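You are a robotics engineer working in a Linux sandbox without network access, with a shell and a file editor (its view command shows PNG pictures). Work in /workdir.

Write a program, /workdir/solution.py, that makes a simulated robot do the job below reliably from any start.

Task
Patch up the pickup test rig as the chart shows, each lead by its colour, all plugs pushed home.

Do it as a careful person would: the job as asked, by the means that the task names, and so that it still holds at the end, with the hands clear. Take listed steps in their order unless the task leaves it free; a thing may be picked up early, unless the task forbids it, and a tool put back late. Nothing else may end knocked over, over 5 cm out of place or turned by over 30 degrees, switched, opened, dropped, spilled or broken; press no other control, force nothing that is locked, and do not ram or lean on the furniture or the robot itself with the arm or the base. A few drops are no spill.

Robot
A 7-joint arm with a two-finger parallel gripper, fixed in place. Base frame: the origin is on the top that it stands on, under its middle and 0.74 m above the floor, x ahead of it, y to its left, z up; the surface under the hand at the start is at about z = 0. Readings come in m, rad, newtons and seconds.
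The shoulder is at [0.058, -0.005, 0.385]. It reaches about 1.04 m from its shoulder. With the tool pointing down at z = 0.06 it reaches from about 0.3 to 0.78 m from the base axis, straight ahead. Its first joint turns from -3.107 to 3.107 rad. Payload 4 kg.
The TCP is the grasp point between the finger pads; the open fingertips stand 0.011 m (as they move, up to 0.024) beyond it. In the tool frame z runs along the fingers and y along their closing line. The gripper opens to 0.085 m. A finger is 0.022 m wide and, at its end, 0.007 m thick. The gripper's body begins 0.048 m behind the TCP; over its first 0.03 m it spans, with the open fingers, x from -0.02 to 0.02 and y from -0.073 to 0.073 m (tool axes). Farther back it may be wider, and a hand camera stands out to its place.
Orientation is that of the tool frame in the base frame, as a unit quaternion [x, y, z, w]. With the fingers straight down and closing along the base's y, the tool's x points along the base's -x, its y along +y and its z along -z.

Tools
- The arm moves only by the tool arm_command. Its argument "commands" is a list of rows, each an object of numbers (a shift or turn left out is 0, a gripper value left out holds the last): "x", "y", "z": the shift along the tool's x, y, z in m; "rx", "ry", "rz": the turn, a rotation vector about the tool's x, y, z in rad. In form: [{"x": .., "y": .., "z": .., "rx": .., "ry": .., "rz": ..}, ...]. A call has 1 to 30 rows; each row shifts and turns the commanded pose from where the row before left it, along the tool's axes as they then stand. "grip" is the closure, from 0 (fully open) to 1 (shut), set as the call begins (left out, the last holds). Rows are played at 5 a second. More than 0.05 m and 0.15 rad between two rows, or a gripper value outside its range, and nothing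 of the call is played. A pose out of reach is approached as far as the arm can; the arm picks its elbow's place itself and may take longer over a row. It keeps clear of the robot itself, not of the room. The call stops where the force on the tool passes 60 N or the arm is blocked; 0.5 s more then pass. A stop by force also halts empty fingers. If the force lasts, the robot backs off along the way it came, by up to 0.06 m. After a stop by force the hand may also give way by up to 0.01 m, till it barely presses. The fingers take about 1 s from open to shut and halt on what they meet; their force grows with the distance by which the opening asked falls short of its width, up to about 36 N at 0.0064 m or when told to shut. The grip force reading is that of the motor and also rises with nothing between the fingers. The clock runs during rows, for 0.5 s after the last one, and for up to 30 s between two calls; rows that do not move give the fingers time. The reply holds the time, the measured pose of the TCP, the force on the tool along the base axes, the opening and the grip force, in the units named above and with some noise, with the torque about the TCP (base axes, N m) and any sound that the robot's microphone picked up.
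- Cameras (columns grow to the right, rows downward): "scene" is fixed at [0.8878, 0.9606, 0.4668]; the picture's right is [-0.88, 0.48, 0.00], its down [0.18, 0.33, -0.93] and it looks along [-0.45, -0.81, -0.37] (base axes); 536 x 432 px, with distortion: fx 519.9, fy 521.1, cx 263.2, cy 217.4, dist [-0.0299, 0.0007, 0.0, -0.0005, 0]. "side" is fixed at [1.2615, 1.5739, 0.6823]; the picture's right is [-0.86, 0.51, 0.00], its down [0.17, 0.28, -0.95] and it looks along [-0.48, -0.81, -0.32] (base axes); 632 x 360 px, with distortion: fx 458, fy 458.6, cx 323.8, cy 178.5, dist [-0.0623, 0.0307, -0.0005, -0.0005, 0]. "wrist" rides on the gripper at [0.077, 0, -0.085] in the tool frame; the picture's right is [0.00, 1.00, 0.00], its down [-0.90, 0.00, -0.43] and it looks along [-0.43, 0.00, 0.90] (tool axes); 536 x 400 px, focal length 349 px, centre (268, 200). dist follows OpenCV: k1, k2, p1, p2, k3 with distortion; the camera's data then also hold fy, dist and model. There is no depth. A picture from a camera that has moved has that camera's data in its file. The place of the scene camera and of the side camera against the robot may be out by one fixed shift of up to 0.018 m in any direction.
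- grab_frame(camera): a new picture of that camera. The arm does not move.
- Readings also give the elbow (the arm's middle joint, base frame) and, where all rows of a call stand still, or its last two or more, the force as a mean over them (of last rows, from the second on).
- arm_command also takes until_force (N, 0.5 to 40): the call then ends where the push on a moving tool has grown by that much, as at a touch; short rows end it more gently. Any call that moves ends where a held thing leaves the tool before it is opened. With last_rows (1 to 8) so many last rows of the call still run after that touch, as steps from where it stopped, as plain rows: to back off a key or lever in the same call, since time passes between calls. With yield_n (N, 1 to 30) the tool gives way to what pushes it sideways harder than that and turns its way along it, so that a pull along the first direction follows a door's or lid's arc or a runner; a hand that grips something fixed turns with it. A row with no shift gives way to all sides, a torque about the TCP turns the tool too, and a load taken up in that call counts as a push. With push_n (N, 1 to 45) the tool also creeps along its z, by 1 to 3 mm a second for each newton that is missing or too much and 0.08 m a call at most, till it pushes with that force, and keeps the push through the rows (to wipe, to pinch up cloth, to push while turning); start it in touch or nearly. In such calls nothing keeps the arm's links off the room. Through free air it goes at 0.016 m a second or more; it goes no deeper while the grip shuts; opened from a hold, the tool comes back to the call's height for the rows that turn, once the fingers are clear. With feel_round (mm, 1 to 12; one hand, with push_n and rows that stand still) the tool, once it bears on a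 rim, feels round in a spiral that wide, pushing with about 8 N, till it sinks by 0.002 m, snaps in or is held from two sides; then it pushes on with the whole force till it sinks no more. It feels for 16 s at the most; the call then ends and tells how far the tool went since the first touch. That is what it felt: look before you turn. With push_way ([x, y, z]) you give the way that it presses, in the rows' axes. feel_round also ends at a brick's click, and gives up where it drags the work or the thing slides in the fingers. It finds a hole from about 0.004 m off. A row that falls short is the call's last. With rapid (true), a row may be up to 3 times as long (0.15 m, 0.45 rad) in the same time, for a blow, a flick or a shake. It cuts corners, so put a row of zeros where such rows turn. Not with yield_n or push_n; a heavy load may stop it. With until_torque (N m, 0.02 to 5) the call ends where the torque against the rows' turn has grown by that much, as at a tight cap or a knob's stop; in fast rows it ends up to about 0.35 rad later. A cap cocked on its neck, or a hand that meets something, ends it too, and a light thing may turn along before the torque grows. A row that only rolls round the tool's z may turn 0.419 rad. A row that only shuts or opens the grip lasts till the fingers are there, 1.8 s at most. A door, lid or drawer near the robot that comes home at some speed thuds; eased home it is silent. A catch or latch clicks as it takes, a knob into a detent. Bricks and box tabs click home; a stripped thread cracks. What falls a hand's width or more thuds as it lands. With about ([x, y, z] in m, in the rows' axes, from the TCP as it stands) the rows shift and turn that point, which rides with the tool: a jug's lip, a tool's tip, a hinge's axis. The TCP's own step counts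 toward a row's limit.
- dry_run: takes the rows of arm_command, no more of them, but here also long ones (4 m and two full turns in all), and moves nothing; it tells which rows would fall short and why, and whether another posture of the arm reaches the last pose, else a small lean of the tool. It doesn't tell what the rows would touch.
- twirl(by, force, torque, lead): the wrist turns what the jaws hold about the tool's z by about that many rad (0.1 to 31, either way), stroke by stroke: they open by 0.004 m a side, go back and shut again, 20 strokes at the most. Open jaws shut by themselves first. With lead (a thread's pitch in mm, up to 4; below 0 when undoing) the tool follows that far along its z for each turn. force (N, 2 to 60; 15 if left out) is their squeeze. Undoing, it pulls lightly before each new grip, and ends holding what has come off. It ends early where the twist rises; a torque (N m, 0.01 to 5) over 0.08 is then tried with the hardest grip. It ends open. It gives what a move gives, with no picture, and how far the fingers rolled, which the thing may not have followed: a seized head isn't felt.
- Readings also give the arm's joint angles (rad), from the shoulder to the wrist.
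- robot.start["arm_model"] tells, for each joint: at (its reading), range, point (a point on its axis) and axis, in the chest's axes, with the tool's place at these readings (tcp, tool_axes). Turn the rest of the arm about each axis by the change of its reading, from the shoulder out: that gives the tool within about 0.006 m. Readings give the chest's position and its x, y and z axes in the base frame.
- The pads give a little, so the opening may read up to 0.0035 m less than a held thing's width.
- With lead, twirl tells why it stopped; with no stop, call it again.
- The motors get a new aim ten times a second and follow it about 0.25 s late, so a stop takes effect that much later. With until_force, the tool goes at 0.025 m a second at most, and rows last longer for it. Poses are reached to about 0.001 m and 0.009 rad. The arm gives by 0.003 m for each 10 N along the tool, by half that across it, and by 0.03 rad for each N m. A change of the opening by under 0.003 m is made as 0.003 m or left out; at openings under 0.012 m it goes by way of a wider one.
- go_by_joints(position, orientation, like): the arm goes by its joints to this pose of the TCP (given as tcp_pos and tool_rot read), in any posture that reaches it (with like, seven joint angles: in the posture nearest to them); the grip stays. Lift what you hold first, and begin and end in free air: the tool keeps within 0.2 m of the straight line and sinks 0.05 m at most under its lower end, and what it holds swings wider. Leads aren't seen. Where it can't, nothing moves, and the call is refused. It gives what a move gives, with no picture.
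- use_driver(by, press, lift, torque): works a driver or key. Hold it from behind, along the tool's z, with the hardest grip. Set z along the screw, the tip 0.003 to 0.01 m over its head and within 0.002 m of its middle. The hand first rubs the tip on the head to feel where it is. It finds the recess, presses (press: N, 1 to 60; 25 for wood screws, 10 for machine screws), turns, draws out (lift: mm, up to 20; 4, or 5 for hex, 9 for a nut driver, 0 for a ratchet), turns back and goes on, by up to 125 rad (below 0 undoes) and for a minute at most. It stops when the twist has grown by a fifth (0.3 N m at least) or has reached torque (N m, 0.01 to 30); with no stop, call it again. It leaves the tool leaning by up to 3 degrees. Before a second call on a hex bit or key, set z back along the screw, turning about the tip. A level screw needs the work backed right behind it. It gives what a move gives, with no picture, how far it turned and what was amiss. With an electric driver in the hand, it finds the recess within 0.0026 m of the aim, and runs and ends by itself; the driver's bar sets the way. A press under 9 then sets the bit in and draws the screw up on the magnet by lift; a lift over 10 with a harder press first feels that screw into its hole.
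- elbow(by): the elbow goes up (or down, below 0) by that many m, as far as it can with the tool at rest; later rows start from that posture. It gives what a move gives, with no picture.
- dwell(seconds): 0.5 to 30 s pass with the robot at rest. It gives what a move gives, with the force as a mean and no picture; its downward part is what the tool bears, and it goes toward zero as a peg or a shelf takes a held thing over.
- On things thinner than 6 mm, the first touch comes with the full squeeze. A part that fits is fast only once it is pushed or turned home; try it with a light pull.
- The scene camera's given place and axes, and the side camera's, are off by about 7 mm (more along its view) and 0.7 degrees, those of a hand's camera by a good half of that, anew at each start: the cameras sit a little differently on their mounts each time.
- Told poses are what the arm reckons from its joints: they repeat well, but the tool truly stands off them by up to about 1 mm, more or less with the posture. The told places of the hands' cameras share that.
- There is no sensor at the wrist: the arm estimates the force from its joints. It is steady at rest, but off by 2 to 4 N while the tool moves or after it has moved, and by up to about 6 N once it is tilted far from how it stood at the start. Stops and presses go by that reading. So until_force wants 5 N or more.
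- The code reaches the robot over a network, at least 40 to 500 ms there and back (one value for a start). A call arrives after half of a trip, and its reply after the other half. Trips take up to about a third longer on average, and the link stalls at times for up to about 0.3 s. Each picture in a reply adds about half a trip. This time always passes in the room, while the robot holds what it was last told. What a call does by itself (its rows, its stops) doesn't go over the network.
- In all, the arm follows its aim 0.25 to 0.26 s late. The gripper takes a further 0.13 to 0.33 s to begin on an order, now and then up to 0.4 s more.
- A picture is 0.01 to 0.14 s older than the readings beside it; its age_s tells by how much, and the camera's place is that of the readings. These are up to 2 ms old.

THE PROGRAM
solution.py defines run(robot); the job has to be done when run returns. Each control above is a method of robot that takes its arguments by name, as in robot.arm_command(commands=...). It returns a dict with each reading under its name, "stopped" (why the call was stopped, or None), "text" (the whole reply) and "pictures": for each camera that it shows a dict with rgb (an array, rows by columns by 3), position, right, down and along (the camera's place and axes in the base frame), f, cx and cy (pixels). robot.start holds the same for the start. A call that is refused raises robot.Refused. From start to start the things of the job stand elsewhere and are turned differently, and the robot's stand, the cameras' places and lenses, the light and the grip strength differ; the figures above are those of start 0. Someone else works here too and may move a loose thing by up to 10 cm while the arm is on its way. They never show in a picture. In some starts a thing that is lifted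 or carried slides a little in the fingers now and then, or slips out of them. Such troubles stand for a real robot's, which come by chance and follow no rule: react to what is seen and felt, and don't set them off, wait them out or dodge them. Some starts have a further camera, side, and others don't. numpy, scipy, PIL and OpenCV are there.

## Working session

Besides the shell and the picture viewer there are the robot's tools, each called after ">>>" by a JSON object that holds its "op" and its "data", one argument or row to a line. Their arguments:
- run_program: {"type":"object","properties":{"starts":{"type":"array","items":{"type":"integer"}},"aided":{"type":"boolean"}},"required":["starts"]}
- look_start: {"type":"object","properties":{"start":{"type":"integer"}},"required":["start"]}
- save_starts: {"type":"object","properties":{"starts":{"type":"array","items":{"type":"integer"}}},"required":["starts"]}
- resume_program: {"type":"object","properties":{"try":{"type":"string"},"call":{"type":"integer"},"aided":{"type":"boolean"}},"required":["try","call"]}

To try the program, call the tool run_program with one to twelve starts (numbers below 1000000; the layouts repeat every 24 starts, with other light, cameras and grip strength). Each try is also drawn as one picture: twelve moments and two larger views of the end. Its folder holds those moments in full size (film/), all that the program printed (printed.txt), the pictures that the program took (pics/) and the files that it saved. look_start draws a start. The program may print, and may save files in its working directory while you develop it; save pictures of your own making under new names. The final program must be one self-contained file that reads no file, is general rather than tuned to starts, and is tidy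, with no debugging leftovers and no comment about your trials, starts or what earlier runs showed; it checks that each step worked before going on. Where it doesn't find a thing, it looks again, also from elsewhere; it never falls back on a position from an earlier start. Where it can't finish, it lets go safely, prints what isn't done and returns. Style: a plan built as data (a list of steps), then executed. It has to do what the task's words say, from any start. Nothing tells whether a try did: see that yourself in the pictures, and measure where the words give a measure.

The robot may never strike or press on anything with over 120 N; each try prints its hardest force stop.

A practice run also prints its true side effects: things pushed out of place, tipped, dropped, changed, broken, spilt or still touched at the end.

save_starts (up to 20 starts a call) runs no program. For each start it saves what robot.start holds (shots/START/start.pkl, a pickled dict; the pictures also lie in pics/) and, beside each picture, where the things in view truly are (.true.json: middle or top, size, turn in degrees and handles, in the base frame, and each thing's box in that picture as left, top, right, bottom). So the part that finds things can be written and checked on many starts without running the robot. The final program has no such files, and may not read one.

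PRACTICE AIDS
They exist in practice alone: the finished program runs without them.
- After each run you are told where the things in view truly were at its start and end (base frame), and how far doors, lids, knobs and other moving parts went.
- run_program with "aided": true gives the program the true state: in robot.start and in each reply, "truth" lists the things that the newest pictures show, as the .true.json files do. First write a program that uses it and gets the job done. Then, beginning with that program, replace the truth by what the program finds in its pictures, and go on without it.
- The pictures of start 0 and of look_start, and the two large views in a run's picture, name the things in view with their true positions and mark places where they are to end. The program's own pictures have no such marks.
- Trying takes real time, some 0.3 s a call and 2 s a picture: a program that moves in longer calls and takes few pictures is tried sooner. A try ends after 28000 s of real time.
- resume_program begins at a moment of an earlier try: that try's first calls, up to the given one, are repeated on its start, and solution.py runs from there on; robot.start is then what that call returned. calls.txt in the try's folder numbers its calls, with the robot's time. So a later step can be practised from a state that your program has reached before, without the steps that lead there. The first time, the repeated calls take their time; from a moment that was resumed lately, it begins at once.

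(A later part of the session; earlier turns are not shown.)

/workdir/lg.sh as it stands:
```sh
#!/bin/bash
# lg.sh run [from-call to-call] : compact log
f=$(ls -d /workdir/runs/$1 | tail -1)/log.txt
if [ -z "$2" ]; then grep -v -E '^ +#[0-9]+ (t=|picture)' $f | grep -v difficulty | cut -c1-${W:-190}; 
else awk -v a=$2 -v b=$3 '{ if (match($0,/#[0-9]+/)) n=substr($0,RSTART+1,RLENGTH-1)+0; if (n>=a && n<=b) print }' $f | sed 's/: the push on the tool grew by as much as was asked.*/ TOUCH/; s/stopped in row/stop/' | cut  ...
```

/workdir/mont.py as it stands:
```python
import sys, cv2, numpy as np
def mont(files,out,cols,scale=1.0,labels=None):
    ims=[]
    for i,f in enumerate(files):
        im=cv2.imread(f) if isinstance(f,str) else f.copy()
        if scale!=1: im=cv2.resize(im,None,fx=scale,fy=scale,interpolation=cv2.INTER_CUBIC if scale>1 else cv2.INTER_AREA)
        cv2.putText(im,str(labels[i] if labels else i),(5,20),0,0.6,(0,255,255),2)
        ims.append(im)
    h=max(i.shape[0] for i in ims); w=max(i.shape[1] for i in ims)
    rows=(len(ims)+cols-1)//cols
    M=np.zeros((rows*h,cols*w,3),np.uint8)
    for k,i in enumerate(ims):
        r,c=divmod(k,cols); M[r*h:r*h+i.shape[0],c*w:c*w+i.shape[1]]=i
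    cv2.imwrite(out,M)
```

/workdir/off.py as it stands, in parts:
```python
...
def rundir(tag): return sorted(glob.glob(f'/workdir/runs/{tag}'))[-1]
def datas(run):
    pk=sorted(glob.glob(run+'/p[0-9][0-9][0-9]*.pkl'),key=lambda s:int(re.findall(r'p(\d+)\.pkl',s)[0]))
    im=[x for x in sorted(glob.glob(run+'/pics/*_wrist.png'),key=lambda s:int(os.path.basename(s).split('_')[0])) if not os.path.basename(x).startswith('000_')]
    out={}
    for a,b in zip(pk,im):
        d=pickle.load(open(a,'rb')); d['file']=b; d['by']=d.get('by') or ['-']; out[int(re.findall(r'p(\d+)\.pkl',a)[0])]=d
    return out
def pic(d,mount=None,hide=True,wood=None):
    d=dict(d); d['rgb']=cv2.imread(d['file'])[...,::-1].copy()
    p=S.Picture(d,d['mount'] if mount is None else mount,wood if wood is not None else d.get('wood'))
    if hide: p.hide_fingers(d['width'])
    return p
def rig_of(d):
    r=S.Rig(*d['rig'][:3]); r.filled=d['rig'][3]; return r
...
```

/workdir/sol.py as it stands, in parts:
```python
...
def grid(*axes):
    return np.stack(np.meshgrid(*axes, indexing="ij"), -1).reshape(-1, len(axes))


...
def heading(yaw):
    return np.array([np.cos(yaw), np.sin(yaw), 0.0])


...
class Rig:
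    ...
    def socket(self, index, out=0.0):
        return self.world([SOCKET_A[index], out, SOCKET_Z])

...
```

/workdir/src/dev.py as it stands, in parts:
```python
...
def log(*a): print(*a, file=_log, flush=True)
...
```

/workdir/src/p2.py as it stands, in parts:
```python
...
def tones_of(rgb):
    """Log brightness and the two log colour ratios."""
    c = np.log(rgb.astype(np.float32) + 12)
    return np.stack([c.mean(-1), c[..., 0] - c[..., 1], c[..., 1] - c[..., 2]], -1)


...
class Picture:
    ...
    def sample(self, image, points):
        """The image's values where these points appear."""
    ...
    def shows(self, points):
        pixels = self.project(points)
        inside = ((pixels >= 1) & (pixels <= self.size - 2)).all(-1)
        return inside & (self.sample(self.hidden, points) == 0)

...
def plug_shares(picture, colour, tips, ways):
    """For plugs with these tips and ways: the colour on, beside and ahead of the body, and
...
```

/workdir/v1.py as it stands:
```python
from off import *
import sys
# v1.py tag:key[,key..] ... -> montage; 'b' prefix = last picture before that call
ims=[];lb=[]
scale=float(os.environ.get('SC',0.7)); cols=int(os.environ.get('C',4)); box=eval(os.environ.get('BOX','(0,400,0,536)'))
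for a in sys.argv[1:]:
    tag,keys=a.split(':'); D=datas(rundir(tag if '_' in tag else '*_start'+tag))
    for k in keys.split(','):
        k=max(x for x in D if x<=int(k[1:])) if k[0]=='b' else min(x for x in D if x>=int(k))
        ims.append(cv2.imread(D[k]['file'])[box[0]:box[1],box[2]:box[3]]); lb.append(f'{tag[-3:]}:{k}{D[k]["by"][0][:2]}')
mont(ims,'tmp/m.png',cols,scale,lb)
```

View /workdir/tmp/m.png

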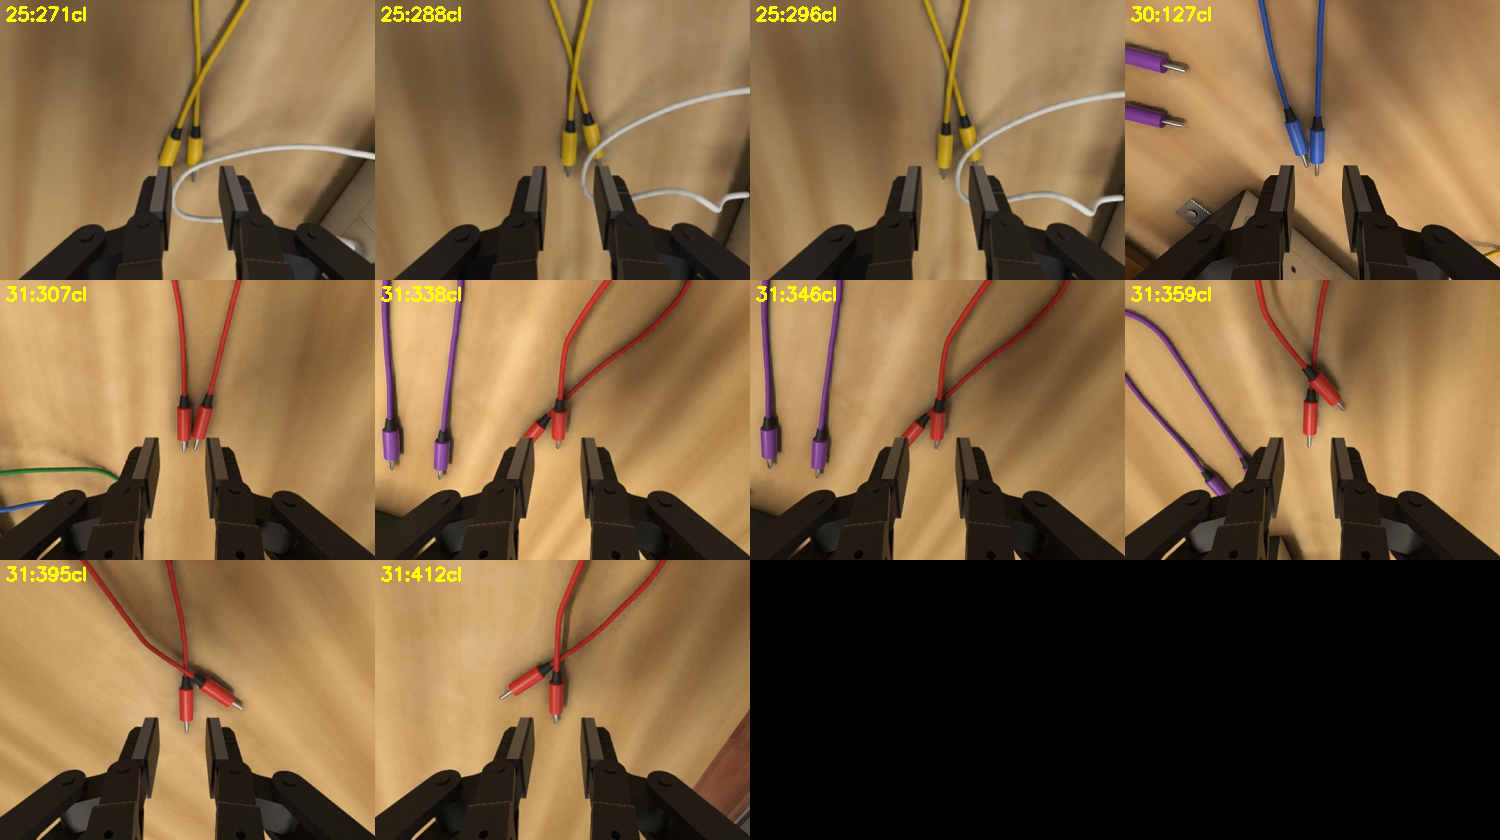

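```bash
cd /workdir && W=150 ./lg.sh 014_start31 320 337 | grep -v "^ *=" | sed 's/F=.*q=/q=/'; python3 v1.py 31:b320,321,333,b338,b367,368,b385,b395
```

```text
    #320 picture ['close_in', 'plug_in']
 > take (G(red at [0.2612, 0.2112, 0.003] yaw -1.75 tilt -0.00 lean [ 0. -0.] op 0.026 hold 0.60 cost 1.60 tip [0.028 0.    0.021]) INDIRECT CORD)
    #321 t=815 n=5 adz=[0.2604, 0.2113, 0.0379] q=[-1.4, 0.9, 0.0, 2.1, -0.0, 0.2, -0.3]  
    #322 t=818 n=13 adz=[0.2605, 0.211, 0.024] q=[-1.4, 0.9, 0.0, 2.1, -0.0, 0.2, -0.3] stop 13: the force on the tool c
    #323 t=820 n=1 adz=[0.2606, 0.211, 0.0243] q=[-1.4, 0.9, 0.0, 2.1, -0.0, 0.2, -0.3]  
    #324 t=822 n=7 adz=[0.2607, 0.2118, 0.0841] q=[-1.4, 0.8, 0.0, 2.1, -0.0, 0.3, -0.3]  
 > put_down ()
    #325 t=826 n=0 adz=[0.4599, 0.0601, 0.084] q=[-1.2, 1.1, 0.0, 1.2, -0.0, 0.9, -0.5]  
    #326 t=827 n=5 adz=[0.4599, 0.0601, 0.0375] q=[-1.2, 1.2, 0.0, 1.2, -0.0, 0.8, -0.5]  
    #327 t=831 n=13 adz=[0.4601, 0.0596, 0.0249] q=[-1.2, 1.2, 0.0, 1.1, -0.0, 0.8, -0.5] stop 13: the force on the tool 
  > let_go ()
    #328 t=832 n=1 adz=[0.4601, 0.0595, 0.0249] q=[-1.2, 1.2, 0.0, 1.1, -0.0, 0.8, -0.5]  
    #329 t=833 n=1 adz=[0.4599, 0.0601, 0.0246] q=[-1.2, 1.2, 0.0, 1.1, -0.0, 0.8, -0.5]  
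    #330 t=835 n=6 adz=[0.4601, 0.0598, 0.0845] q=[-1.2, 1.1, 0.0, 1.1, -0.0, 0.9, -0.5]  
    #331 picture ['put_down', 'plug_in']
 > close_in (red)
  > search (red)
    #332 t=838 n=0 adz=[0.4597, 0.0597, 0.1095] q=[-1.2, 1.0, 0.0, 1.2, -0.0, 1.0, -0.5]  
    #333 t=840 n=0 adz=[0.4733, 0.0393, 0.2749] q=[-1.2, 0.9, 0.0, 0.8, -0.0, 1.4, -0.4]  
    #334 picture ['scan', 'search']
    #335 t=843 n=1 adz=[0.4734, 0.0395, 0.2746] q=[-1.2, 0.9, 0.0, 0.8, -0.0, 1.4, -0.4]  
    #336 t=845 n=0 adz=[0.3928, 0.0769, 0.1102] q=[-1.2, 0.9, 0.0, 1.5, 0.0, 0.8, 0.1]  
    #337 t=846 n=0 adz=[0.3928, 0.0768, 0.0837] q=[-1.2, 1.0, 0.0, 1.5, -0.0, 0.7, 0.1]  
```

View /workdir/tmp/m.png

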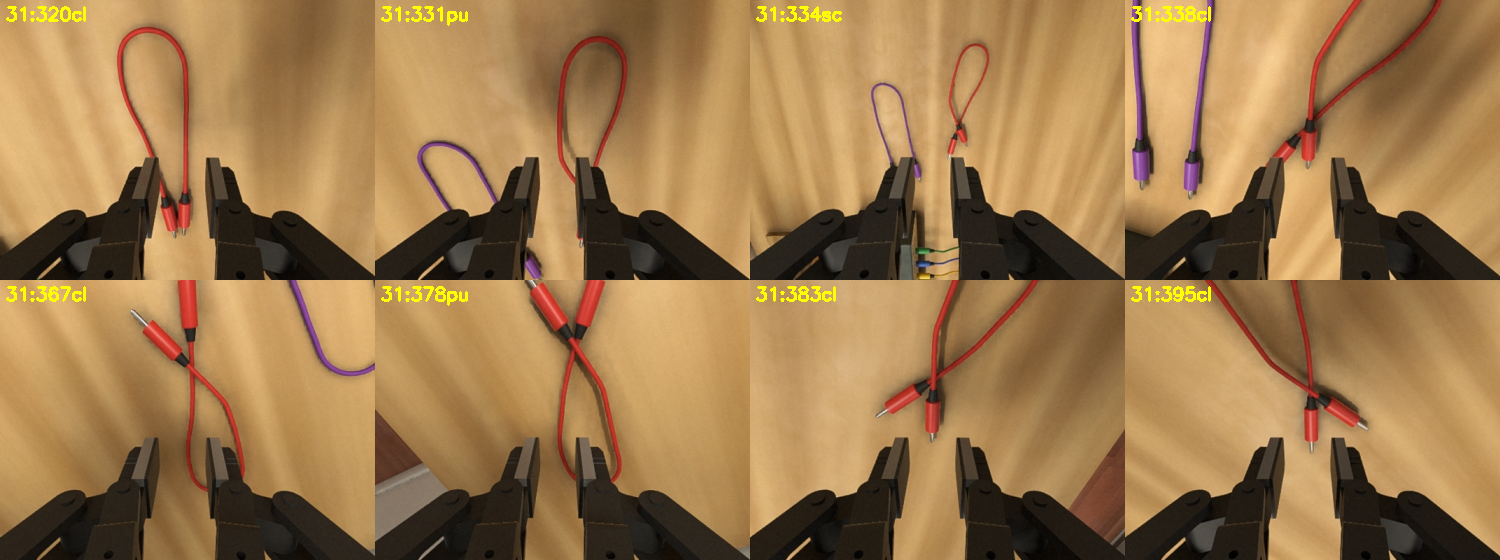

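```bash
cd /workdir && W=170 ./lg.sh 014_start32 470 560 | grep -v "^ *#[0-9]* t=.*\]  $" | sed 's/F=.*q=/q=/' | cut -c1-150| head -70; SC=2 BOX="(195,345,218,318)" C=7 python3 v1.py 32:291,308,324,341,460,262,276 36:168,185,195,205,215; cp tmp/m.png tmp/m2.png
```

```text
    #470 picture ['scan', 'search']
  = search  True
    #474 picture ['close_in', 'plug_in']
 = close_in  G(white at [-0.1323, 0.2272, 0.0055] yaw -2.26 tilt 0.00 lean [ 0. -0.] op 0.026 hold 0.84 cost -0.03 tip [-0.034   0.      0.0185])
 > take (G(white at [-0.1323, 0.2272, 0.0055] yaw -2.26 tilt 0.00 lean [ 0. -0.] op 0.026 hold 0.84 cost -0.03 tip [-0.034   0.      0.0185]))
    #476 t=1052 n=13 adz=[-0.1373, 0.2232, 0.0232] q=[1.4, 1.0, -0.0, 1.6, 0.0, 0.6, -0.6] stop 13: the force on the tool changed by as much 
  = touch_down ([0.1226, 0.5225, 0.024, -2.2558, 0.0, -0.0]) -0.0008
    #479 picture ['take', 'plug_in']
  = correct d=[-0.8  0.1  0.4] tip=[-34.7   0.1  18.2] tilt 0.001 -> 0.017
 > swing_to_socket (2)
 = swing_to_socket  (2, [0.3107, 0.511, 0.0596, -0.0003, -0.0, -0.0171])
 > insert (2, [0.3107, 0.511, 0.0596, -0.0003, -0.0, -0.0171])
    #482 picture ['insert', 'plug_in']
  = correct d=[0.1 0.2 0.3] tip=[-34.6   0.3  18.5] tilt 0.017 -> 0.024
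    #484 t=1072 n=21 adz=[-0.1259, 0.0281, 0.0596] q=[1.1, 1.0, -0.0, 1.4, 0.1, 0.7, 2.0] stop 17: the force on the tool changed by as much a
  = pin_at (2) [-0.0002, -0.0068, -0.0002]
 > push_home (2)
    #485 t=1076 n=19 adz=[-0.1259, 0.018, 0.0594] q=[1.0, 1.0, -0.1, 1.3, 0.1, 0.8, 2.0]  snap
  > let_go ()
    #489 picture ['push_home', 'plug_in']
  = seat_of (_, _, 2, white) -0.0001
> plug_in (purple, 1)
> plug_in (purple, 2)
> inspect ()
    #491 picture ['seats', 'inspect']
  = seat_of (_, _, 0, white) 0.0000
  = seat_of (_, _, 1, red) 0.0002
  = seat_of (_, _, 2, white) -0.0001
  = seat_of (_, _, 3, yellow) 0.0007
 = seats ((0, 1, 2, 3)) 0:0.0000 1:0.0002 2:-0.0001 3:0.0007
    #493 picture ['seats', 'inspect']
  = seat_of (_, _, 4, red) 0.0010
  = seat_of (_, _, 5, blue) None
  = seat_of (_, _, 6, green) None
  = seat_of (_, _, 7, purple) None
    #495 picture ['seats', 'inspect']
  = seat_of (_, _, 4, red) 0.0006
  = seat_of (_, _, 5, blue) 0.0001
  = seat_of (_, _, 6, green) -0.0002
  = seat_of (_, _, 7, purple) None
 = seats ((4, 5, 6, 7)) 4:0.0006 5:0.0001 6:-0.0002 7:None
    #497 picture ['seats', 'inspect']
  = seat_of (_, _, 8, yellow) 0.0002
  = seat_of (_, _, 9, blue) 0.0000
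  = seat_of (_, _, 10, green) 0.0000
  = seat_of (_, _, 11, purple) 0.0003
 = seats ((8, 9, 10, 11)) 8:0.0002 9:0.0000 10:0.0000 11:0.0003
> plug_in (yellow, 1)
> plug_in (yellow, 2)
> plug_in (blue, 1)
> plug_in (blue, 2)
> plug_in (red, 1)
> plug_in (red, 2)
> plug_in (green, 1)
> plug_in (green, 2)
> plug_in (white, 1)
> plug_in (white, 2)
> plug_in (purple, 1)
> plug_in (purple, 2)
 > close_in (purple)
  > search (purple)
    #499 picture ['scan', 'search']
    #501 picture ['scan', 'search']
    #503 picture ['scan', 'search']
    #505 picture ['scan', 'search']
    #507 picture ['scan', 'search']
    #509 picture ['scan', 'search']
    #511 picture ['scan', 'search']
    #514 picture ['scan', 'search']
    #516 picture ['scan', 'search']
```

View /workdir/tmp/m2.png

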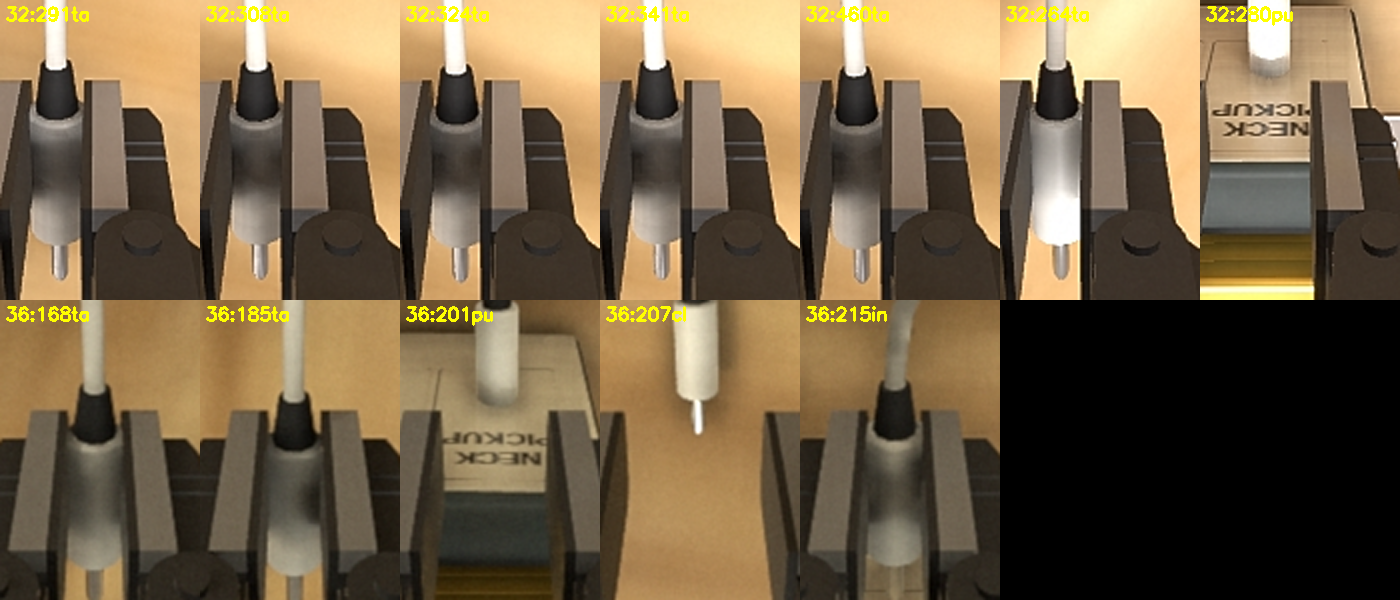

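```bash
cd /workdir && SC=1.3 BOX="(20,300,60,476)" C=3 python3 v1.py 32:491,493,495; cat > t12.py <<'E'
from off import *
D=datas(rundir('014_start32'))
for k in (491,493,495,497):
    d=D[k]; p=pic(d); rig=rig_of(d); print(k,p.wood,d['wood'])
    for s in range(12):
        if p.shows(rig.socket(s,0.02)[None])[0]:
            c=rig.filled[s]; way=S.heading(rig.yaw)[None]; sh=S.plug_shares(p,c,rig.socket(s)+way*S.PIN,way)[:,0]
            print('  ',s,c,sh.round(2),p.sample(p.tones,rig.socket(s,0.014)[None]+0.004*S.UP)[0].round(2))
E
python3 t12.py
```

```text
491 [4.6028 0.2591 0.5174] [5.1169 0.2097 0.3215]
   0 white [0.7  0.58 1.   0.15] [ 0.98 -0.26 -0.52]
   1 red [0.74 0.   0.   0.14] [ 0.64  0.25 -0.5 ]
   2 white [0.74 0.33 1.   0.09] [ 0.98 -0.26 -0.52]
   3 yellow [0.61 0.01 0.   0.11] [ 0.81 -0.23 -0.07]
   4 red [0.65 0.   0.   0.08] [ 0.6   0.27 -0.49]
   5 blue [1.   0.   0.27 0.06] [ 0.65 -0.46 -0.86]
493 [4.5008 0.2766 0.4674] [4.6028 0.2591 0.5174]
   1 red [0.68 0.   0.   0.04] [ 0.75  0.19 -0.44]
   2 white [0.84 0.23 0.94 0.01] [ 1.09 -0.28 -0.47]
   3 yellow [0.51 0.   0.   0.04] [ 0.94 -0.28 -0.04]
   4 red [0.72 0.   0.   0.04] [ 0.77  0.18 -0.45]
   5 blue [1.   0.   0.15 0.05] [ 0.86 -0.43 -0.74]
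   6 green [0.85 0.   0.   0.02] [ 0.81 -0.61 -0.2 ]
   7 purple [0.98 0.   0.   0.02] [ 0.89 -0.01 -0.85]
   8 yellow [0.65 0.   0.   0.06] [ 0.95 -0.28 -0.05]
   9 blue [1.   0.   0.15 0.05] [ 0.83 -0.47 -0.76]
495 [4.3779 0.2827 0.5377] [4.5008 0.2766 0.4674]
   2 white [0.63 0.62 1.   0.06] [ 1.21 -0.28 -0.54]
   3 yellow [0.63 0.   0.   0.09] [ 1.03 -0.26 -0.05]
   4 red [0.68 0.   0.   0.06] [ 0.73  0.31 -0.52]
   5 blue [1.   0.   0.36 0.16] [ 0.43 -0.46 -0.94]
   6 green [0.83 0.   0.   0.11] [ 0.37 -0.71 -0.17]
   7 purple [1.   0.   0.   0.02] [ 0.73  0.02 -0.96]
   8 yellow [0.66 0.   0.   0.03] [ 0.96 -0.2   0.03]
   9 blue [1.   0.26 0.42 0.02] [ 0.8  -0.51 -0.94]
497 [5.0816 0.227  0.3686] [4.3779 0.2827 0.5377]
   5 blue [1.   0.   0.   0.52] [ 0.31 -0.37 -0.58]
   6 green [0.9  0.   0.   0.54] [ 0.27 -0.55 -0.13]Traceback (most recent call last):
  File "/workdir/t12.py", line 7, in <module>
    c=rig.filled[s]; way=S.heading(rig.yaw)[None]; sh=S.plug_shares(p,c,rig.socket(s)+way*S.PIN,way)[:,0]
      ~~~~~~~~~~^^^
KeyError: 7
```

View /workdir/tmp/m.png

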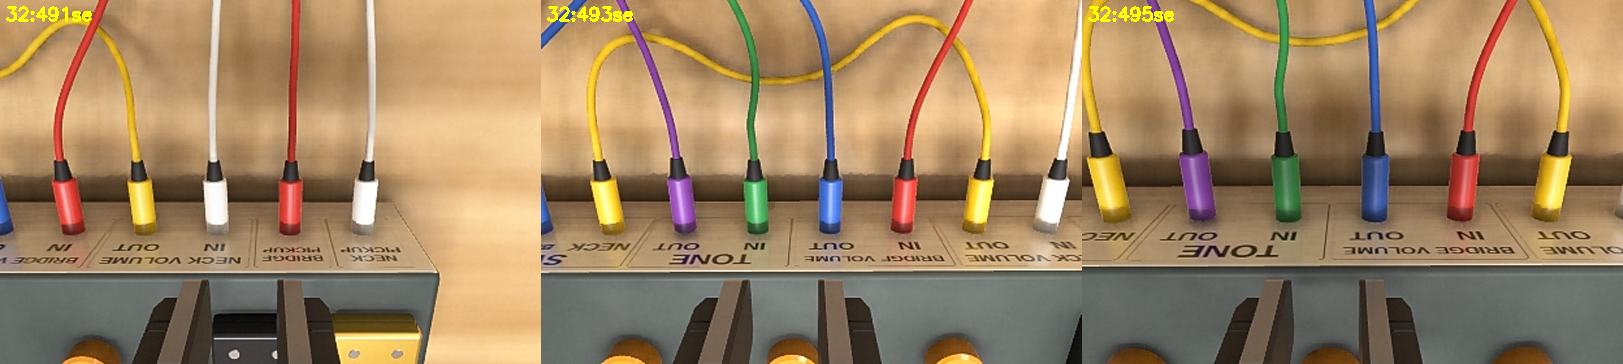

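```bash
cd /workdir && cat > t13.py <<'E'
from off import *
def est(p,rig):
    tones=S.tones_of(p.rgb)
    table=S.grid(np.arange(-0.2,0.9,0.01),np.arange(-0.7,0.8,0.01),[0.0]); r=np.hypot(table[:,0],table[:,1]); table=table[(r>0.2)&(r<0.95)]
    p.hidden[:]=0
    t=p.sample(tones,table[p.shows(table)]); light,red,yel=t.T
    t=t[(red<1.2*yel)&(red>0.25*yel)&(red+yel>0.3)&(light>4.0)]
    if len(t)<60: return np.full(3,np.nan)
    lo,hi=np.percentile(t[:,0],[40,90]); t=t[(t[:,0]>=lo)&(t[:,0]<=hi)]
    w=t[:,1]+t[:,2]
    return np.median(t[w>0.75*np.percentile(w,90)],0)
for run in sorted(glob.glob('runs/014_*'))[::1]:
    D=datas(run); ks=list(D)[:110:2]; A=[];B=[];F=[]
    if len(ks)<20: continue
    for k in ks:
        p=pic(D[k],hide=False); A.append(p.wood); B.append(est(p,None)); F.append(np.log(np.median(p.rgb[385:400,60:130].mean(-1))+12))
    A,B=np.array(A),np.array(B); q=lambda x:'/'.join('%.2f'%v for v in np.nanpercentile(x,[0,10,50,100]))
    print(run[-2:],'old',q(A[:,0]),q(A[:,2]),'new',q(B[:,0]),q(B[:,2]),'nan',np.isnan(B[:,0]).sum())
E
python3 t13.py; python3 takes.py all 014_start28 | sed -n '5,30p' | cut -c1-120
```

```text
25 old 4.47/4.73/4.88/5.09 0.31/0.32/0.33/0.50 new 4.73/4.80/4.92/5.12 0.31/0.32/0.33/0.36 nan 0
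26 old 4.62/4.92/5.01/5.17 0.42/0.42/0.43/0.53 new 4.87/4.98/5.06/5.20 0.41/0.42/0.43/0.46 nan 0
27 old 4.20/4.49/4.63/4.80 0.38/0.38/0.40/0.53 new 4.50/4.59/4.68/4.83 0.37/0.38/0.39/0.42 nan 0
28 old 4.55/4.71/4.81/4.95 0.33/0.33/0.33/0.38 new 4.63/4.75/4.85/4.98 0.33/0.33/0.34/0.38 nan 0
30 old 4.79/4.83/4.94/5.14 0.36/0.37/0.38/0.42 new 4.85/4.87/5.00/5.16 0.36/0.37/0.38/0.42 nan 0
31 old 4.21/4.92/4.99/5.20 0.39/0.40/0.42/0.52 new 4.93/4.98/5.05/5.26 0.38/0.39/0.41/0.45 nan 0
32 old 4.35/5.02/5.19/5.32 0.32/0.32/0.35/0.50 new 5.04/5.12/5.26/5.38 0.31/0.32/0.33/0.37 nan 0
33 old 4.66/4.99/5.12/5.20 0.31/0.32/0.33/0.44 new 4.96/5.04/5.16/5.23 0.31/0.31/0.32/0.35 nan 0
34 old 4.72/4.77/4.91/5.12 0.43/0.44/0.45/0.49 new 4.79/4.85/5.00/5.22 0.43/0.44/0.45/0.48 nan 0
36 old 4.62/4.67/4.86/5.03 0.42/0.43/0.45/0.48 new 4.67/4.76/4.91/5.08 0.42/0.43/0.44/0.46 nan 0
28 129 blu (0.29,0.13) y1.5 t0.00 h0.84 c0.10 | pin | push | seat 0.0004
28 157 blu (0.31,0.21) y-1.9 t0.00 h0.70 c0.37 | pin | push | seat 0.0005
28 180 red (0.17,0.07) y1.7 t0.00 h0.84 c0.85 | !lay_towards_socket no clear way leads  | down
28 217 red (0.43,0.18) y-2.8 t0.00 h0.84 c-0.03 | pin | push | seat 0.0003
28 251 > unplug (1) | pin | push | seat 0.0003
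28 278 > unplug (1) | pin | push | seat 0.0000
28 302 > unplug (1) | pin | push | seat 0.0001
28 326 > unplug (1) | pin | push | seat 0.0003
28 350 > unplug (1) | pin | push | seat 0.0002
28 375 > unplug (1) | pin | push | seat 0.0001
28 399 > unplug (1) | pin | push | seat 0.0003
28 423 > unplug (1) | pin | push | seat 0.0001
28 447 > unplug (1) | pin | push | seat 0.0004
28 471 > unplug (1) | pin | push | seat 0.0001
28 496 > unplug (1) | pin | push | seat 0.0001
28 520 > unplug (1) | pin | push | seat -0.0002
28 544 > unplug (1) | pin | push | seat 0.0001
28 568 > unplug (1) | pin | push | seat 0.0004
28 592 > unplug (1) | pin | push | seat -0.0001
28 617 > unplug (1) | pin | push | seat 0.0001
28 641 > unplug (1) | pin | push | seat 0.0003
28 665 > unplug (1) | pin | push | seat -0.0003
28 689 > unplug (1) | pin | push | seat 0.0000
28 713 > unplug (1) | pin | push | seat 0.0001
28 744 pur (0.25,0.03) y1.0 t0.00 h0.84 c-0.03 | pin | push | seat 0.0004
28 771 pur (0.31,0.27) y-2.3 t-0.09 h0.67 c0.44 | pin | push | seat 0.0005
```

```bash
cd /workdir && python3 takes.py all 014_start33 | head -32 | cut -c1-170
```

```text
33 49 whi (-0.17,0.12) y-1.8 t0.00 h0.84 c-0.03 | pin | push | seat -0.0008
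33 76 whi (-0.26,0.31) y2.6 t0.00 h0.84 c-0.03 | pin | push | seat -0.0006
33 99 red (0.12,0.13) y1.2 t0.00 h0.84 c-0.03 | pin | push | seat -0.0006
33 130 red (-0.29,0.28) y2.4 t0.00 h0.84 c-0.03 | pin | push | seat 0.0001
33 150 blu (0.17,0.08) y1.8 t0.00 h0.84 c0.18 | pin | push | seat 0.0001
33 177 blu (0.09,0.29) y-2.5 t0.00 h0.84 c-0.03 | pin | push | seat 0.0006
33 198 yel (-0.23,0.21) y-1.4 t0.00 h0.84 c-0.03 | pin | push | seat -0.0002
33 225 yel (-0.09,0.28) y2.5 t0.00 h0.84 c-0.03 | pin | push | seat 0.0010
33 255 pur (0.33,-0.05) y1.2 t0.00 h0.84 c-0.03 | pin | push | seat 0.0003
33 284 pur (-0.07,0.28) y2.4 t0.00 h0.84 c-0.03 | pin | push | seat 0.0005
33 304 gre (-0.33,-0.05) y-1.2 t-0.44 h0.38 c2.11 IND | down
33 320 gre (-0.25,0.20) y-1.4 t0.00 h0.84 c-0.03 | pin | push | seat 0.0001
33 347 gre (0.04,0.31) y-2.7 t0.00 h0.84 c-0.03 | pin | push | seat 0.0004
33 413 > unplug (9) | !hang held thing left tool; commanded p | !search no clear way leads there | !close_in no clear way leads there | !search no clear way leads there |
33 715 > unplug (11) | !hang held thing left tool; commanded p
33 732 pur (0.20,0.19) y-0.5 t-0.00 h0.50 c1.50 | !hang held thing left tool; commanded p
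33 747 pur (0.23,0.07) y-0.0 t-0.00 h0.66 c0.38 | pin | push | seat 0.0006
33 770 > unplug (7) | pin | push | seat 0.0002
33 794 > unplug (7) | pin | pin | pin | push | seat 0.0003
33 826 > unplug (7) | pin | push | seat 0.0006
33 850 > unplug (7) | pin | push | seat 0.0006
33 875 > unplug (7) | pin | push | seat 0.0001
33 899 > unplug (7) | pin | push | seat 0.0004
33 923 > unplug (7) | pin | push | seat 0.0001
33 947 > unplug (7) | pin | push | seat 0.0003
33 971 > unplug (7) | pin | push | seat 0.0003
33 1028 > unplug (10) | !hang held thing left tool; commanded p
33 1086 gre (0.10,0.12) y-1.6 t0.00 h0.60 c1.60 IND CORD | down
33 1110 gre (0.03,0.23) y-0.4 t0.00 h0.84 c-0.03 | pin | push | seat 0.0002
33 1137 gre (0.08,0.31) y-2.4 t0.09 h0.87 c2.02 | !take stopped in row 1: held thing left
33 1148 gre (0.07,0.31) y-2.5 t0.00 h0.84 c-0.03 | pin | push | seat 0.0010
33 1252 blu (0.02,0.08) y-2.1 t0.00 h0.59 c1.62 IND CORD | down
```

```bash
cd /workdir && W=150 ./lg.sh 014_start33 358 380 | grep "= seats"; W=170 ./lg.sh 014_start28 217 252 | sed 's/F=.*q=/q=/' | grep -v "n=[1-9]" | cut -c1-150 | head -48;  python3 v1.py 33:364,366,368,370 28:b236,b238,b241,b251
```

```text
 = seats ((0, 1, 2, 3)) 0:-0.0009 1:-0.0004 2:-0.0009 3:-0.0006
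 = seats ((4, 5, 6, 7)) 4:0.0004 5:None 6:None 7:None
 = seats ((8, 9, 10, 11)) 8:0.0008 9:0.0008 10:0.0006 11:0.0005
    #217 picture ['close_in', 'plug_in']
 = close_in  G(red at [0.428, 0.1754, 0.0055] yaw -2.83 tilt 0.00 lean [ 0. -0.] op 0.026 hold 0.84 cost -0.03 tip [-0.034   0.      0.0185])
 > take (G(red at [0.428, 0.1754, 0.0055] yaw -2.83 tilt 0.00 lean [ 0. -0.] op 0.026 hold 0.84 cost -0.03 tip [-0.034   0.      0.0185]))
  = touch_down ([0.1775, -0.3905, 0.024, -2.8252, 0.0, -0.0]) 0.0002
    #222 picture ['take', 'plug_in']
  = correct d=[-0.4  0.2  0.4] tip=[-33.9   0.2  19. ] tilt -0.001 -> 0.011
 > hang ()
    #223 t=510 n=0 adz=[0.42, 0.1601, 0.4001] q=[-1.3, 0.2, -0.0, 1.6, 0.0, 1.3, 1.6]  
 > lay_towards_socket ()
    #224 t=512 n=0 adz=[0.4198, 0.1598, 0.4897] q=[-1.3, 0.2, 0.0, 1.3, 0.0, 1.6, 1.6]  
    #225 t=515 n=0 adz=[0.1669, -0.0979, 0.4871] q=[-0.5, 0.2, -0.2, 1.3, 0.0, 1.6, 1.5]  
    #226 t=518 n=0 adz=[-0.193, -0.0525, 0.487] q=[0.3, 0.3, -0.4, 1.3, 0.1, 1.6, 1.5]  
    #227 t=521 n=0 adz=[-0.375, 0.2625, 0.4895] q=[1.1, 0.3, -0.6, 1.3, 0.1, 1.6, 1.5]  
    #228 t=522 n=0 adz=[-0.3744, 0.2622, 0.4] q=[1.1, 0.3, -0.6, 1.6, 0.2, 1.3, 1.5]  
    #229 t=524 n=0 adz=[-0.3747, 0.2623, 0.3346] q=[1.1, 0.4, -0.5, 1.7, 0.2, 1.1, 1.4]  
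    #230 t=525 n=0 adz=[-0.3065, 0.1947, 0.3204] q=[1.1, 0.2, -0.3, 1.9, 0.1, 1.0, 1.7]  
    #231 t=527 n=0 adz=[-0.2446, 0.1344, 0.2752] q=[1.1, 0.2, -0.0, 2.1, 0.0, 0.8, 2.1]  
    #232 t=529 n=0 adz=[-0.1943, 0.0879, 0.2023] q=[0.9, 0.3, 0.0, 2.3, 0.0, 0.5, 2.3]  
    #233 t=530 n=0 adz=[-0.1612, 0.0599, 0.1105] q=[0.7, 0.6, -0.0, 2.4, 0.2, 0.2, 2.2]  
 = lay_towards_socket  (1, [0.3123, 0.1973, 0.0607, 0.0005, 0.0, -0.0114])
 > insert (1, [0.3123, 0.1973, 0.0607, 0.0005, 0.0, -0.0114])
    #235 picture ['insert', 'plug_in']
  = correct d=[-0.  -0.  -0.1] tip=[-33.9   0.2  18.9] tilt 0.011 -> 0.008
  = pin_at (1) [0.0003, -0.008, 0.0001]
 > push_home (1)
  > let_go ()
    #242 picture ['push_home', 'plug_in']
  = seat_of (_, _, 1, red) 0.0003
> plug_in (red, 2)
 > close_in (red)
  > search (red)
    #243 t=552 n=0 adz=[-0.4139, 0.3519, 0.2969] q=[1.5, 0.6, -0.7, 1.5, 0.6, 1.4, 0.5]  
    #244 picture ['scan', 'search']
    #245 t=558 n=0 adz=[-0.2504, 0.203, 0.3849] q=[1.2, 0.0, -0.1, 1.9, 0.0, 1.2, 1.9]  
    #246 picture ['scan', 'search']
  = search  True
    #248 t=564 n=0 adz=[-0.1306, 0.0904, 0.2018] q=[0.3, 0.4, -0.3, 2.2, -0.1, 0.8, 0.6]  
    #249 t=568 n=0 adz=[-0.0379, 0.1378, 0.1101] q=[-0.6, 0.9, -0.4, 2.4, -0.2, 0.4, -0.6]  
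    #250 t=570 n=0 adz=[-0.0377, 0.1378, 0.0762] q=[-0.6, 1.0, -0.4, 2.4, -0.1, 0.3, -0.7]  
    #251 picture ['close_in', 'plug_in']
 > unplug (1)
  > take_at_socket (1)
```

View /workdir/tmp/m.png

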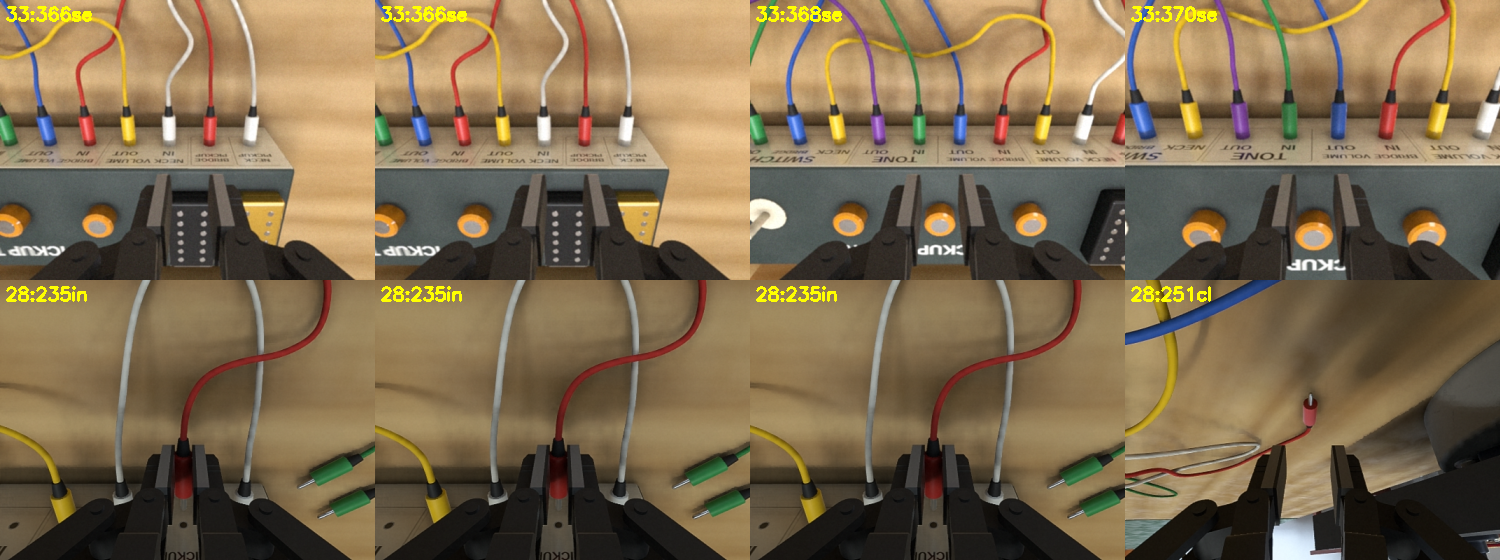

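```bash
cd /workdir && W=170 ./lg.sh 014_start28 258 302 | sed 's/F=.*q=/q=/' | grep -v "n=[1-9]" | grep -v "^ *=" | cut -c1-110 | head -40;  python3 v1.py 28:244,246,b273,b278,b296,b302,b320,b326
```

```text
    #262 picture ['unplug', 'plug_in']
 > hang ()
    #263 t=599 n=0 adz=[-0.1601, 0.1199, 0.4003] q=[0.8, -0.1, -0.1, 2.0, -0.0, 1.3, 2.3]  
 > lay_towards_socket ()
    #264 t=602 n=0 adz=[-0.3744, 0.2626, 0.4002] q=[1.1, 0.3, -0.5, 1.6, 0.2, 1.3, 1.5]  
    #265 t=604 n=0 adz=[-0.3749, 0.2624, 0.3343] q=[1.1, 0.4, -0.5, 1.7, 0.2, 1.1, 1.4]  
    #266 t=606 n=0 adz=[-0.3068, 0.1944, 0.3212] q=[1.1, 0.2, -0.3, 1.9, 0.1, 1.0, 1.8]  
    #267 t=607 n=0 adz=[-0.2454, 0.1335, 0.2753] q=[1.0, 0.2, -0.0, 2.1, 0.0, 0.8, 2.1]  
    #268 t=609 n=0 adz=[-0.1954, 0.0852, 0.2027] q=[0.8, 0.3, -0.0, 2.2, 0.0, 0.6, 2.3]  
    #269 t=611 n=0 adz=[-0.1617, 0.0573, 0.1104] q=[0.7, 0.6, -0.0, 2.3, 0.1, 0.2, 2.4]  
 > insert (1, [0.3138, 0.1974, 0.0605, 0.0005, -0.0, 0.0044])
    #271 picture ['insert', 'plug_in']
 > push_home (1)
  > let_go ()
    #278 picture ['push_home', 'plug_in']
 > close_in (red)
 > unplug (1)
  > take_at_socket (1)
    #280 t=628 n=0 adz=[-0.1617, 0.0187, 0.1202] q=[0.6, 0.6, -0.0, 2.2, 0.1, 0.3, 2.4]  
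    #286 picture ['unplug', 'plug_in']
 > hang ()
    #287 t=643 n=0 adz=[-0.1601, 0.1204, 0.3994] q=[0.8, -0.1, -0.0, 2.0, -0.0, 1.3, 2.3]  
 > lay_towards_socket ()
    #288 t=647 n=0 adz=[-0.3749, 0.2625, 0.4] q=[1.1, 0.3, -0.5, 1.6, 0.2, 1.3, 1.5]  
    #289 t=648 n=0 adz=[-0.3746, 0.2625, 0.3347] q=[1.1, 0.4, -0.5, 1.7, 0.2, 1.1, 1.4]  
    #290 t=650 n=0 adz=[-0.3067, 0.1947, 0.3209] q=[1.1, 0.2, -0.3, 1.9, 0.1, 1.0, 1.8]  
    #291 t=652 n=0 adz=[-0.2449, 0.1342, 0.2755] q=[1.0, 0.2, -0.0, 2.1, 0.0, 0.8, 2.1]  
    #292 t=653 n=0 adz=[-0.1946, 0.0863, 0.203] q=[0.8, 0.3, -0.0, 2.2, 0.0, 0.5, 2.3]  
    #293 t=655 n=0 adz=[-0.1614, 0.0585, 0.1101] q=[0.7, 0.6, -0.0, 2.3, 0.1, 0.2, 2.4]  
 > insert (1, [0.3133, 0.1974, 0.0605, 0.0005, 0.0, -0.0001])
    #295 picture ['insert', 'plug_in']
 > push_home (1)
  > let_go ()
    #302 picture ['push_home', 'plug_in']
 > close_in (red)
 > unplug (1)
  > take_at_socket (1)
```

View /workdir/tmp/m.png

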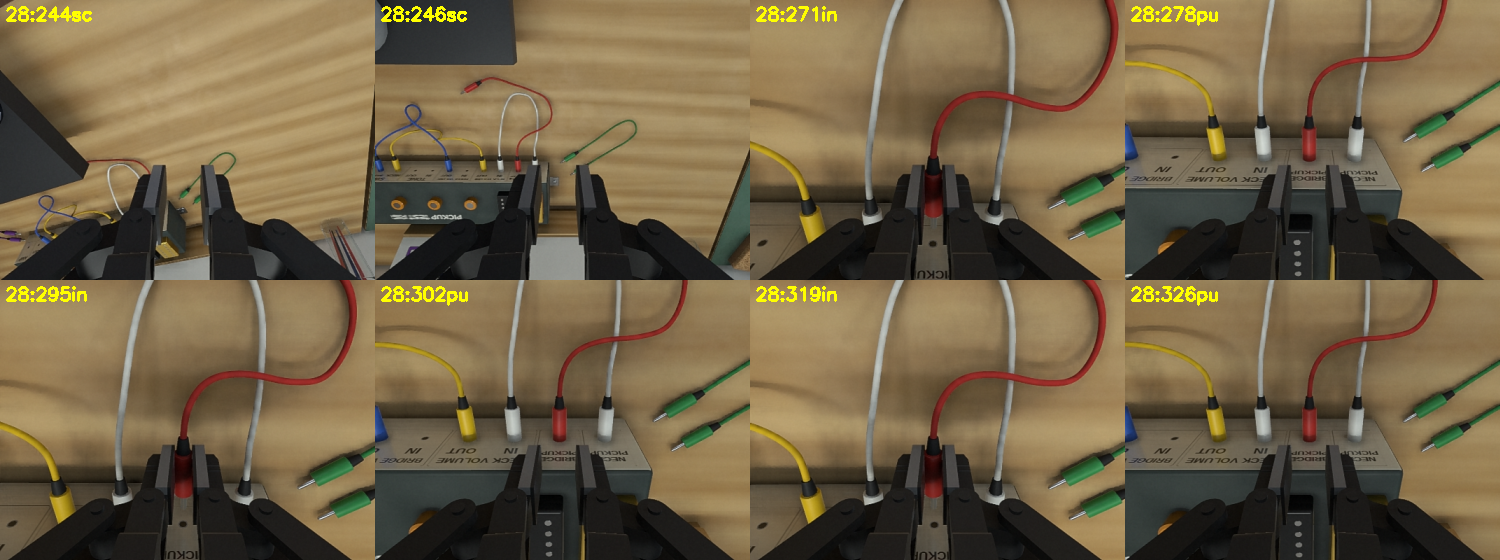

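```bash
cd /workdir && for a in "31 36 62" "31 512 535" "32 381 402" "25 464 482" "25 166 178"; do set -- $a; W=130 ./lg.sh 014_start$1 $2 $3 | grep -E "correct|pin_at|> insert|!" | cut -c1-110; echo; done;  W=190 ./lg.sh 014_start25 200 216 | cut -c1-175
```

```text
  = correct d=[ 0.2 -1.1  0. ] tip=[-34.1  -1.1  18.5] tilt 0.000 -> -0.000
 > insert (9, [0.312, -0.2411, 0.0605, -6.2773, -0.0, 0.0003])
  = correct d=[ 0.   0.  -0.6] tip=[-34.1  -1.1  18. ] tilt -0.000 -> -0.015
  = pin_at (9) [-0.0003, -0.0008, 0.0003]
  = correct d=[-0.  -0.  -0.1] tip=[-34.1  -1.1  17.8] tilt -0.015 -> -0.019
  = pin_at (9) [-0.0004, 0.0004, -0.0019]
  = correct d=[ 0. -0.  0.] tip=[-34.1  -1.1  17.8] tilt -0.019 -> -0.019
  = pin_at (9) [-0.0005, -0.008, 0.0007]

  = correct d=[ 0.1 -1.1 -0.3] tip=[-34.2  -1.1  18. ] tilt -0.003 -> -0.010
 > insert (11, [0.3126, -0.3131, 0.0604, -6.2773, -0.0001, 0.0104])
  = correct d=[ 0. -0.  0.] tip=[-34.2  -1.1  18. ] tilt -0.010 -> -0.010
  = pin_at (11) [-0.0003, -0.0003, 0.0001]
  = correct d=[0. 0. 0.] tip=[-34.2  -1.1  18. ] tilt -0.010 -> -0.010
  = pin_at (11) [0.0009, 0.0008, -0.0022]
  = correct d=[ 0. -0.  0.] tip=[-34.2  -1.1  18. ] tilt -0.010 -> -0.010
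  = pin_at (11) [-0.0004, -0.0077, 0.0011]

  = correct d=[ 1.  -0.1 -1.9] tip=[-35.7  -0.1  19.7] tilt 0.006 -> -0.046
 > insert (7, [0.311, 0.3312, 0.0634, -0.0003, 0.0, 0.0465])
  = correct d=[ 0.1 -0.1 -1.2] tip=[-35.6  -0.2  18.5] tilt -0.046 -> -0.079
  = pin_at (7) [0.0009, -0.0028, -0.0003]
  = correct d=[ 0.  -0.  -0.2] tip=[-35.6  -0.2  18.3] tilt -0.079 -> -0.083
  = pin_at (7) [-0.0011, -0.0028, 0.0012]

  = correct d=[ 1.1 -0.2  1.7] tip=[-32.9  -0.2  20.4] tilt 0.004 -> 0.043
 > insert (4, [0.3112, 0.4394, 0.061, 0.0012, 0.0001, -0.0435])
  = correct d=[ 0.2  0.1 -1.1] tip=[-32.8  -0.1  19.3] tilt 0.043 -> 0.011
  = pin_at (4) [0.0, -0.0036, 0.0001]
  = correct d=[-0.2 -0.  -0.3] tip=[-33.   -0.1  19. ] tilt 0.011 -> 0.004
  = pin_at (4) [-0.0002, 0.0007, -0.0024]
  = correct d=[ 0.  -0.   0.1] tip=[-33.   -0.1  19.1] tilt 0.004 -> 0.008
  = pin_at (4) [0.0004, -0.0081, 0.0003]

  = correct d=[ 1.  -0.1 -2.2] tip=[-32.8  -0.1  16.4] tilt -0.001 -> -0.066
 > insert (10, [0.3136, 0.2234, 0.0606, 0.0012, -0.0001, 0.0662])
  = correct d=[-0.   0.  -1.3] tip=[-32.8  -0.1  15.2] tilt -0.066 -> -0.100
 ! insert the plug has turned too far in the fingers
! plug_in the plug has turned too far in the fingers

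    #200 t=400 n=6 adz=[0.1621, 0.0134, 0.1203] F=[-1.4, -2.7, -1.0] w=0.0197 q=[0.6, 0.6, -0.1, 2.2, 0.2, 0.4, 2.2]  
    #201 picture ['push_home', 'plug_in']
  = seat_of (_, _, 10, green) 0.0007
> plug_in (white, 1)
 > close_in (white)
    #202 t=403 n=1 adz=[0.1623, 0.0134, 0.12] F=[-1.4, -2.7, -1.1] w=0.0255 q=[0.6, 0.6, -0.1, 2.2, 0.2, 0.4, 2.2]  
    #203 t=406 n=0 adz=[0.0352, 0.0885, 0.1167] F=[-0.2, -1.6, 1.6] w=0.0255 q=[1.0, 0.7, -0.0, 2.0, 0.0, 0.5, 1.7]  
    #204 t=408 n=0 adz=[-0.0178, 0.1102, 0.1019] F=[5.5, -14.7, -2.9] w=0.0264 q=[1.3, 0.8, 0.0, 1.7, 0.2, 0.8, 1.0] the arm was blocked; the commanded pose is now the measure
 ! close_in the arm was stopped: the arm was blocked; the commanded pose is now the measured one
! plug_in the arm was stopped: the arm was blocked; the commanded pose is now the measured one
> recover ()
 > let_go ()
    #205 t=409 n=1 adz=[-0.0166, 0.1106, 0.1011] F=[6.5, -16.0, -3.5] w=0.0264 q=[1.3, 0.8, 0.0, 1.7, 0.2, 0.8, 1.0]  
    #206 t=411 n=6 adz=[-0.0125, 0.1022, 0.1457] F=[31.1, -26.8, -30.2] w=0.0249 q=[1.3, 0.8, 0.0, 1.7, 0.2, 0.9, 1.0]  
 ! let_go the hand did not get to where it was sent
> plug_in (white, 1)
 > close_in (white)
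    #207 t=415 n=0 adz=[-0.2186, 0.237, 0.1094] F=[0.0, -2.2, 0.0] w=0.0255 q=[1.5, 1.0, 0.0, 1.2, -0.0, 0.9, 0.5]  pop
    #208 t=416 n=0 adz=[-0.2195, 0.2367, 0.0841] F=[-0.2, -1.8, -0.2] w=0.0255 q=[1.5, 1.0, 0.0, 1.2, -0.0, 0.9, 0.5]  
    #209 picture ['close_in', 'plug_in']
    #210 t=420 n=0 adz=[-0.2183, 0.2369, 0.1098] F=[-0.5, -1.4, 1.5] w=0.0255 q=[1.5, 1.0, 0.0, 1.2, -0.0, 0.9, 0.5]  
    #211 t=423 n=0 adz=[-0.2126, 0.2817, 0.1101] F=[-0.4, -1.6, 1.6] w=0.0255 q=[1.6, 1.0, 0.0, 1.3, -0.0, 0.9, -0.4]  
    #212 t=424 n=0 adz=[-0.2127, 0.2814, 0.0839] F=[-0.2, -2.6, 0.3] w=0.0255 q=[1.6, 1.0, 0.0, 1.3, -0.0, 0.8, -0.4]  
    #213 picture ['close_in', 'plug_in']
    #214 t=428 n=0 adz=[-0.212, 0.2815, 0.1104] F=[-1.2, -1.6, -0.8] w=0.0255 q=[1.6, 1.0, 0.0, 1.3, -0.0, 0.9, -0.4]  
    #215 t=432 n=0 adz=[-0.2196, 0.2373, 0.1095] F=[-2.0, -2.8, 0.6] w=0.0255 q=[1.5, 1.0, 0.0, 1.2, -0.0, 0.9, 0.4]  
    #216 t=433 n=0 adz=[-0.2198, 0.2376, 0.0845] F=[0.6, -2.4, -0.6] w=0.0255 q=[1.5, 1.0, 0.0, 1.2, -0.0, 0.9, 0.4]  
```

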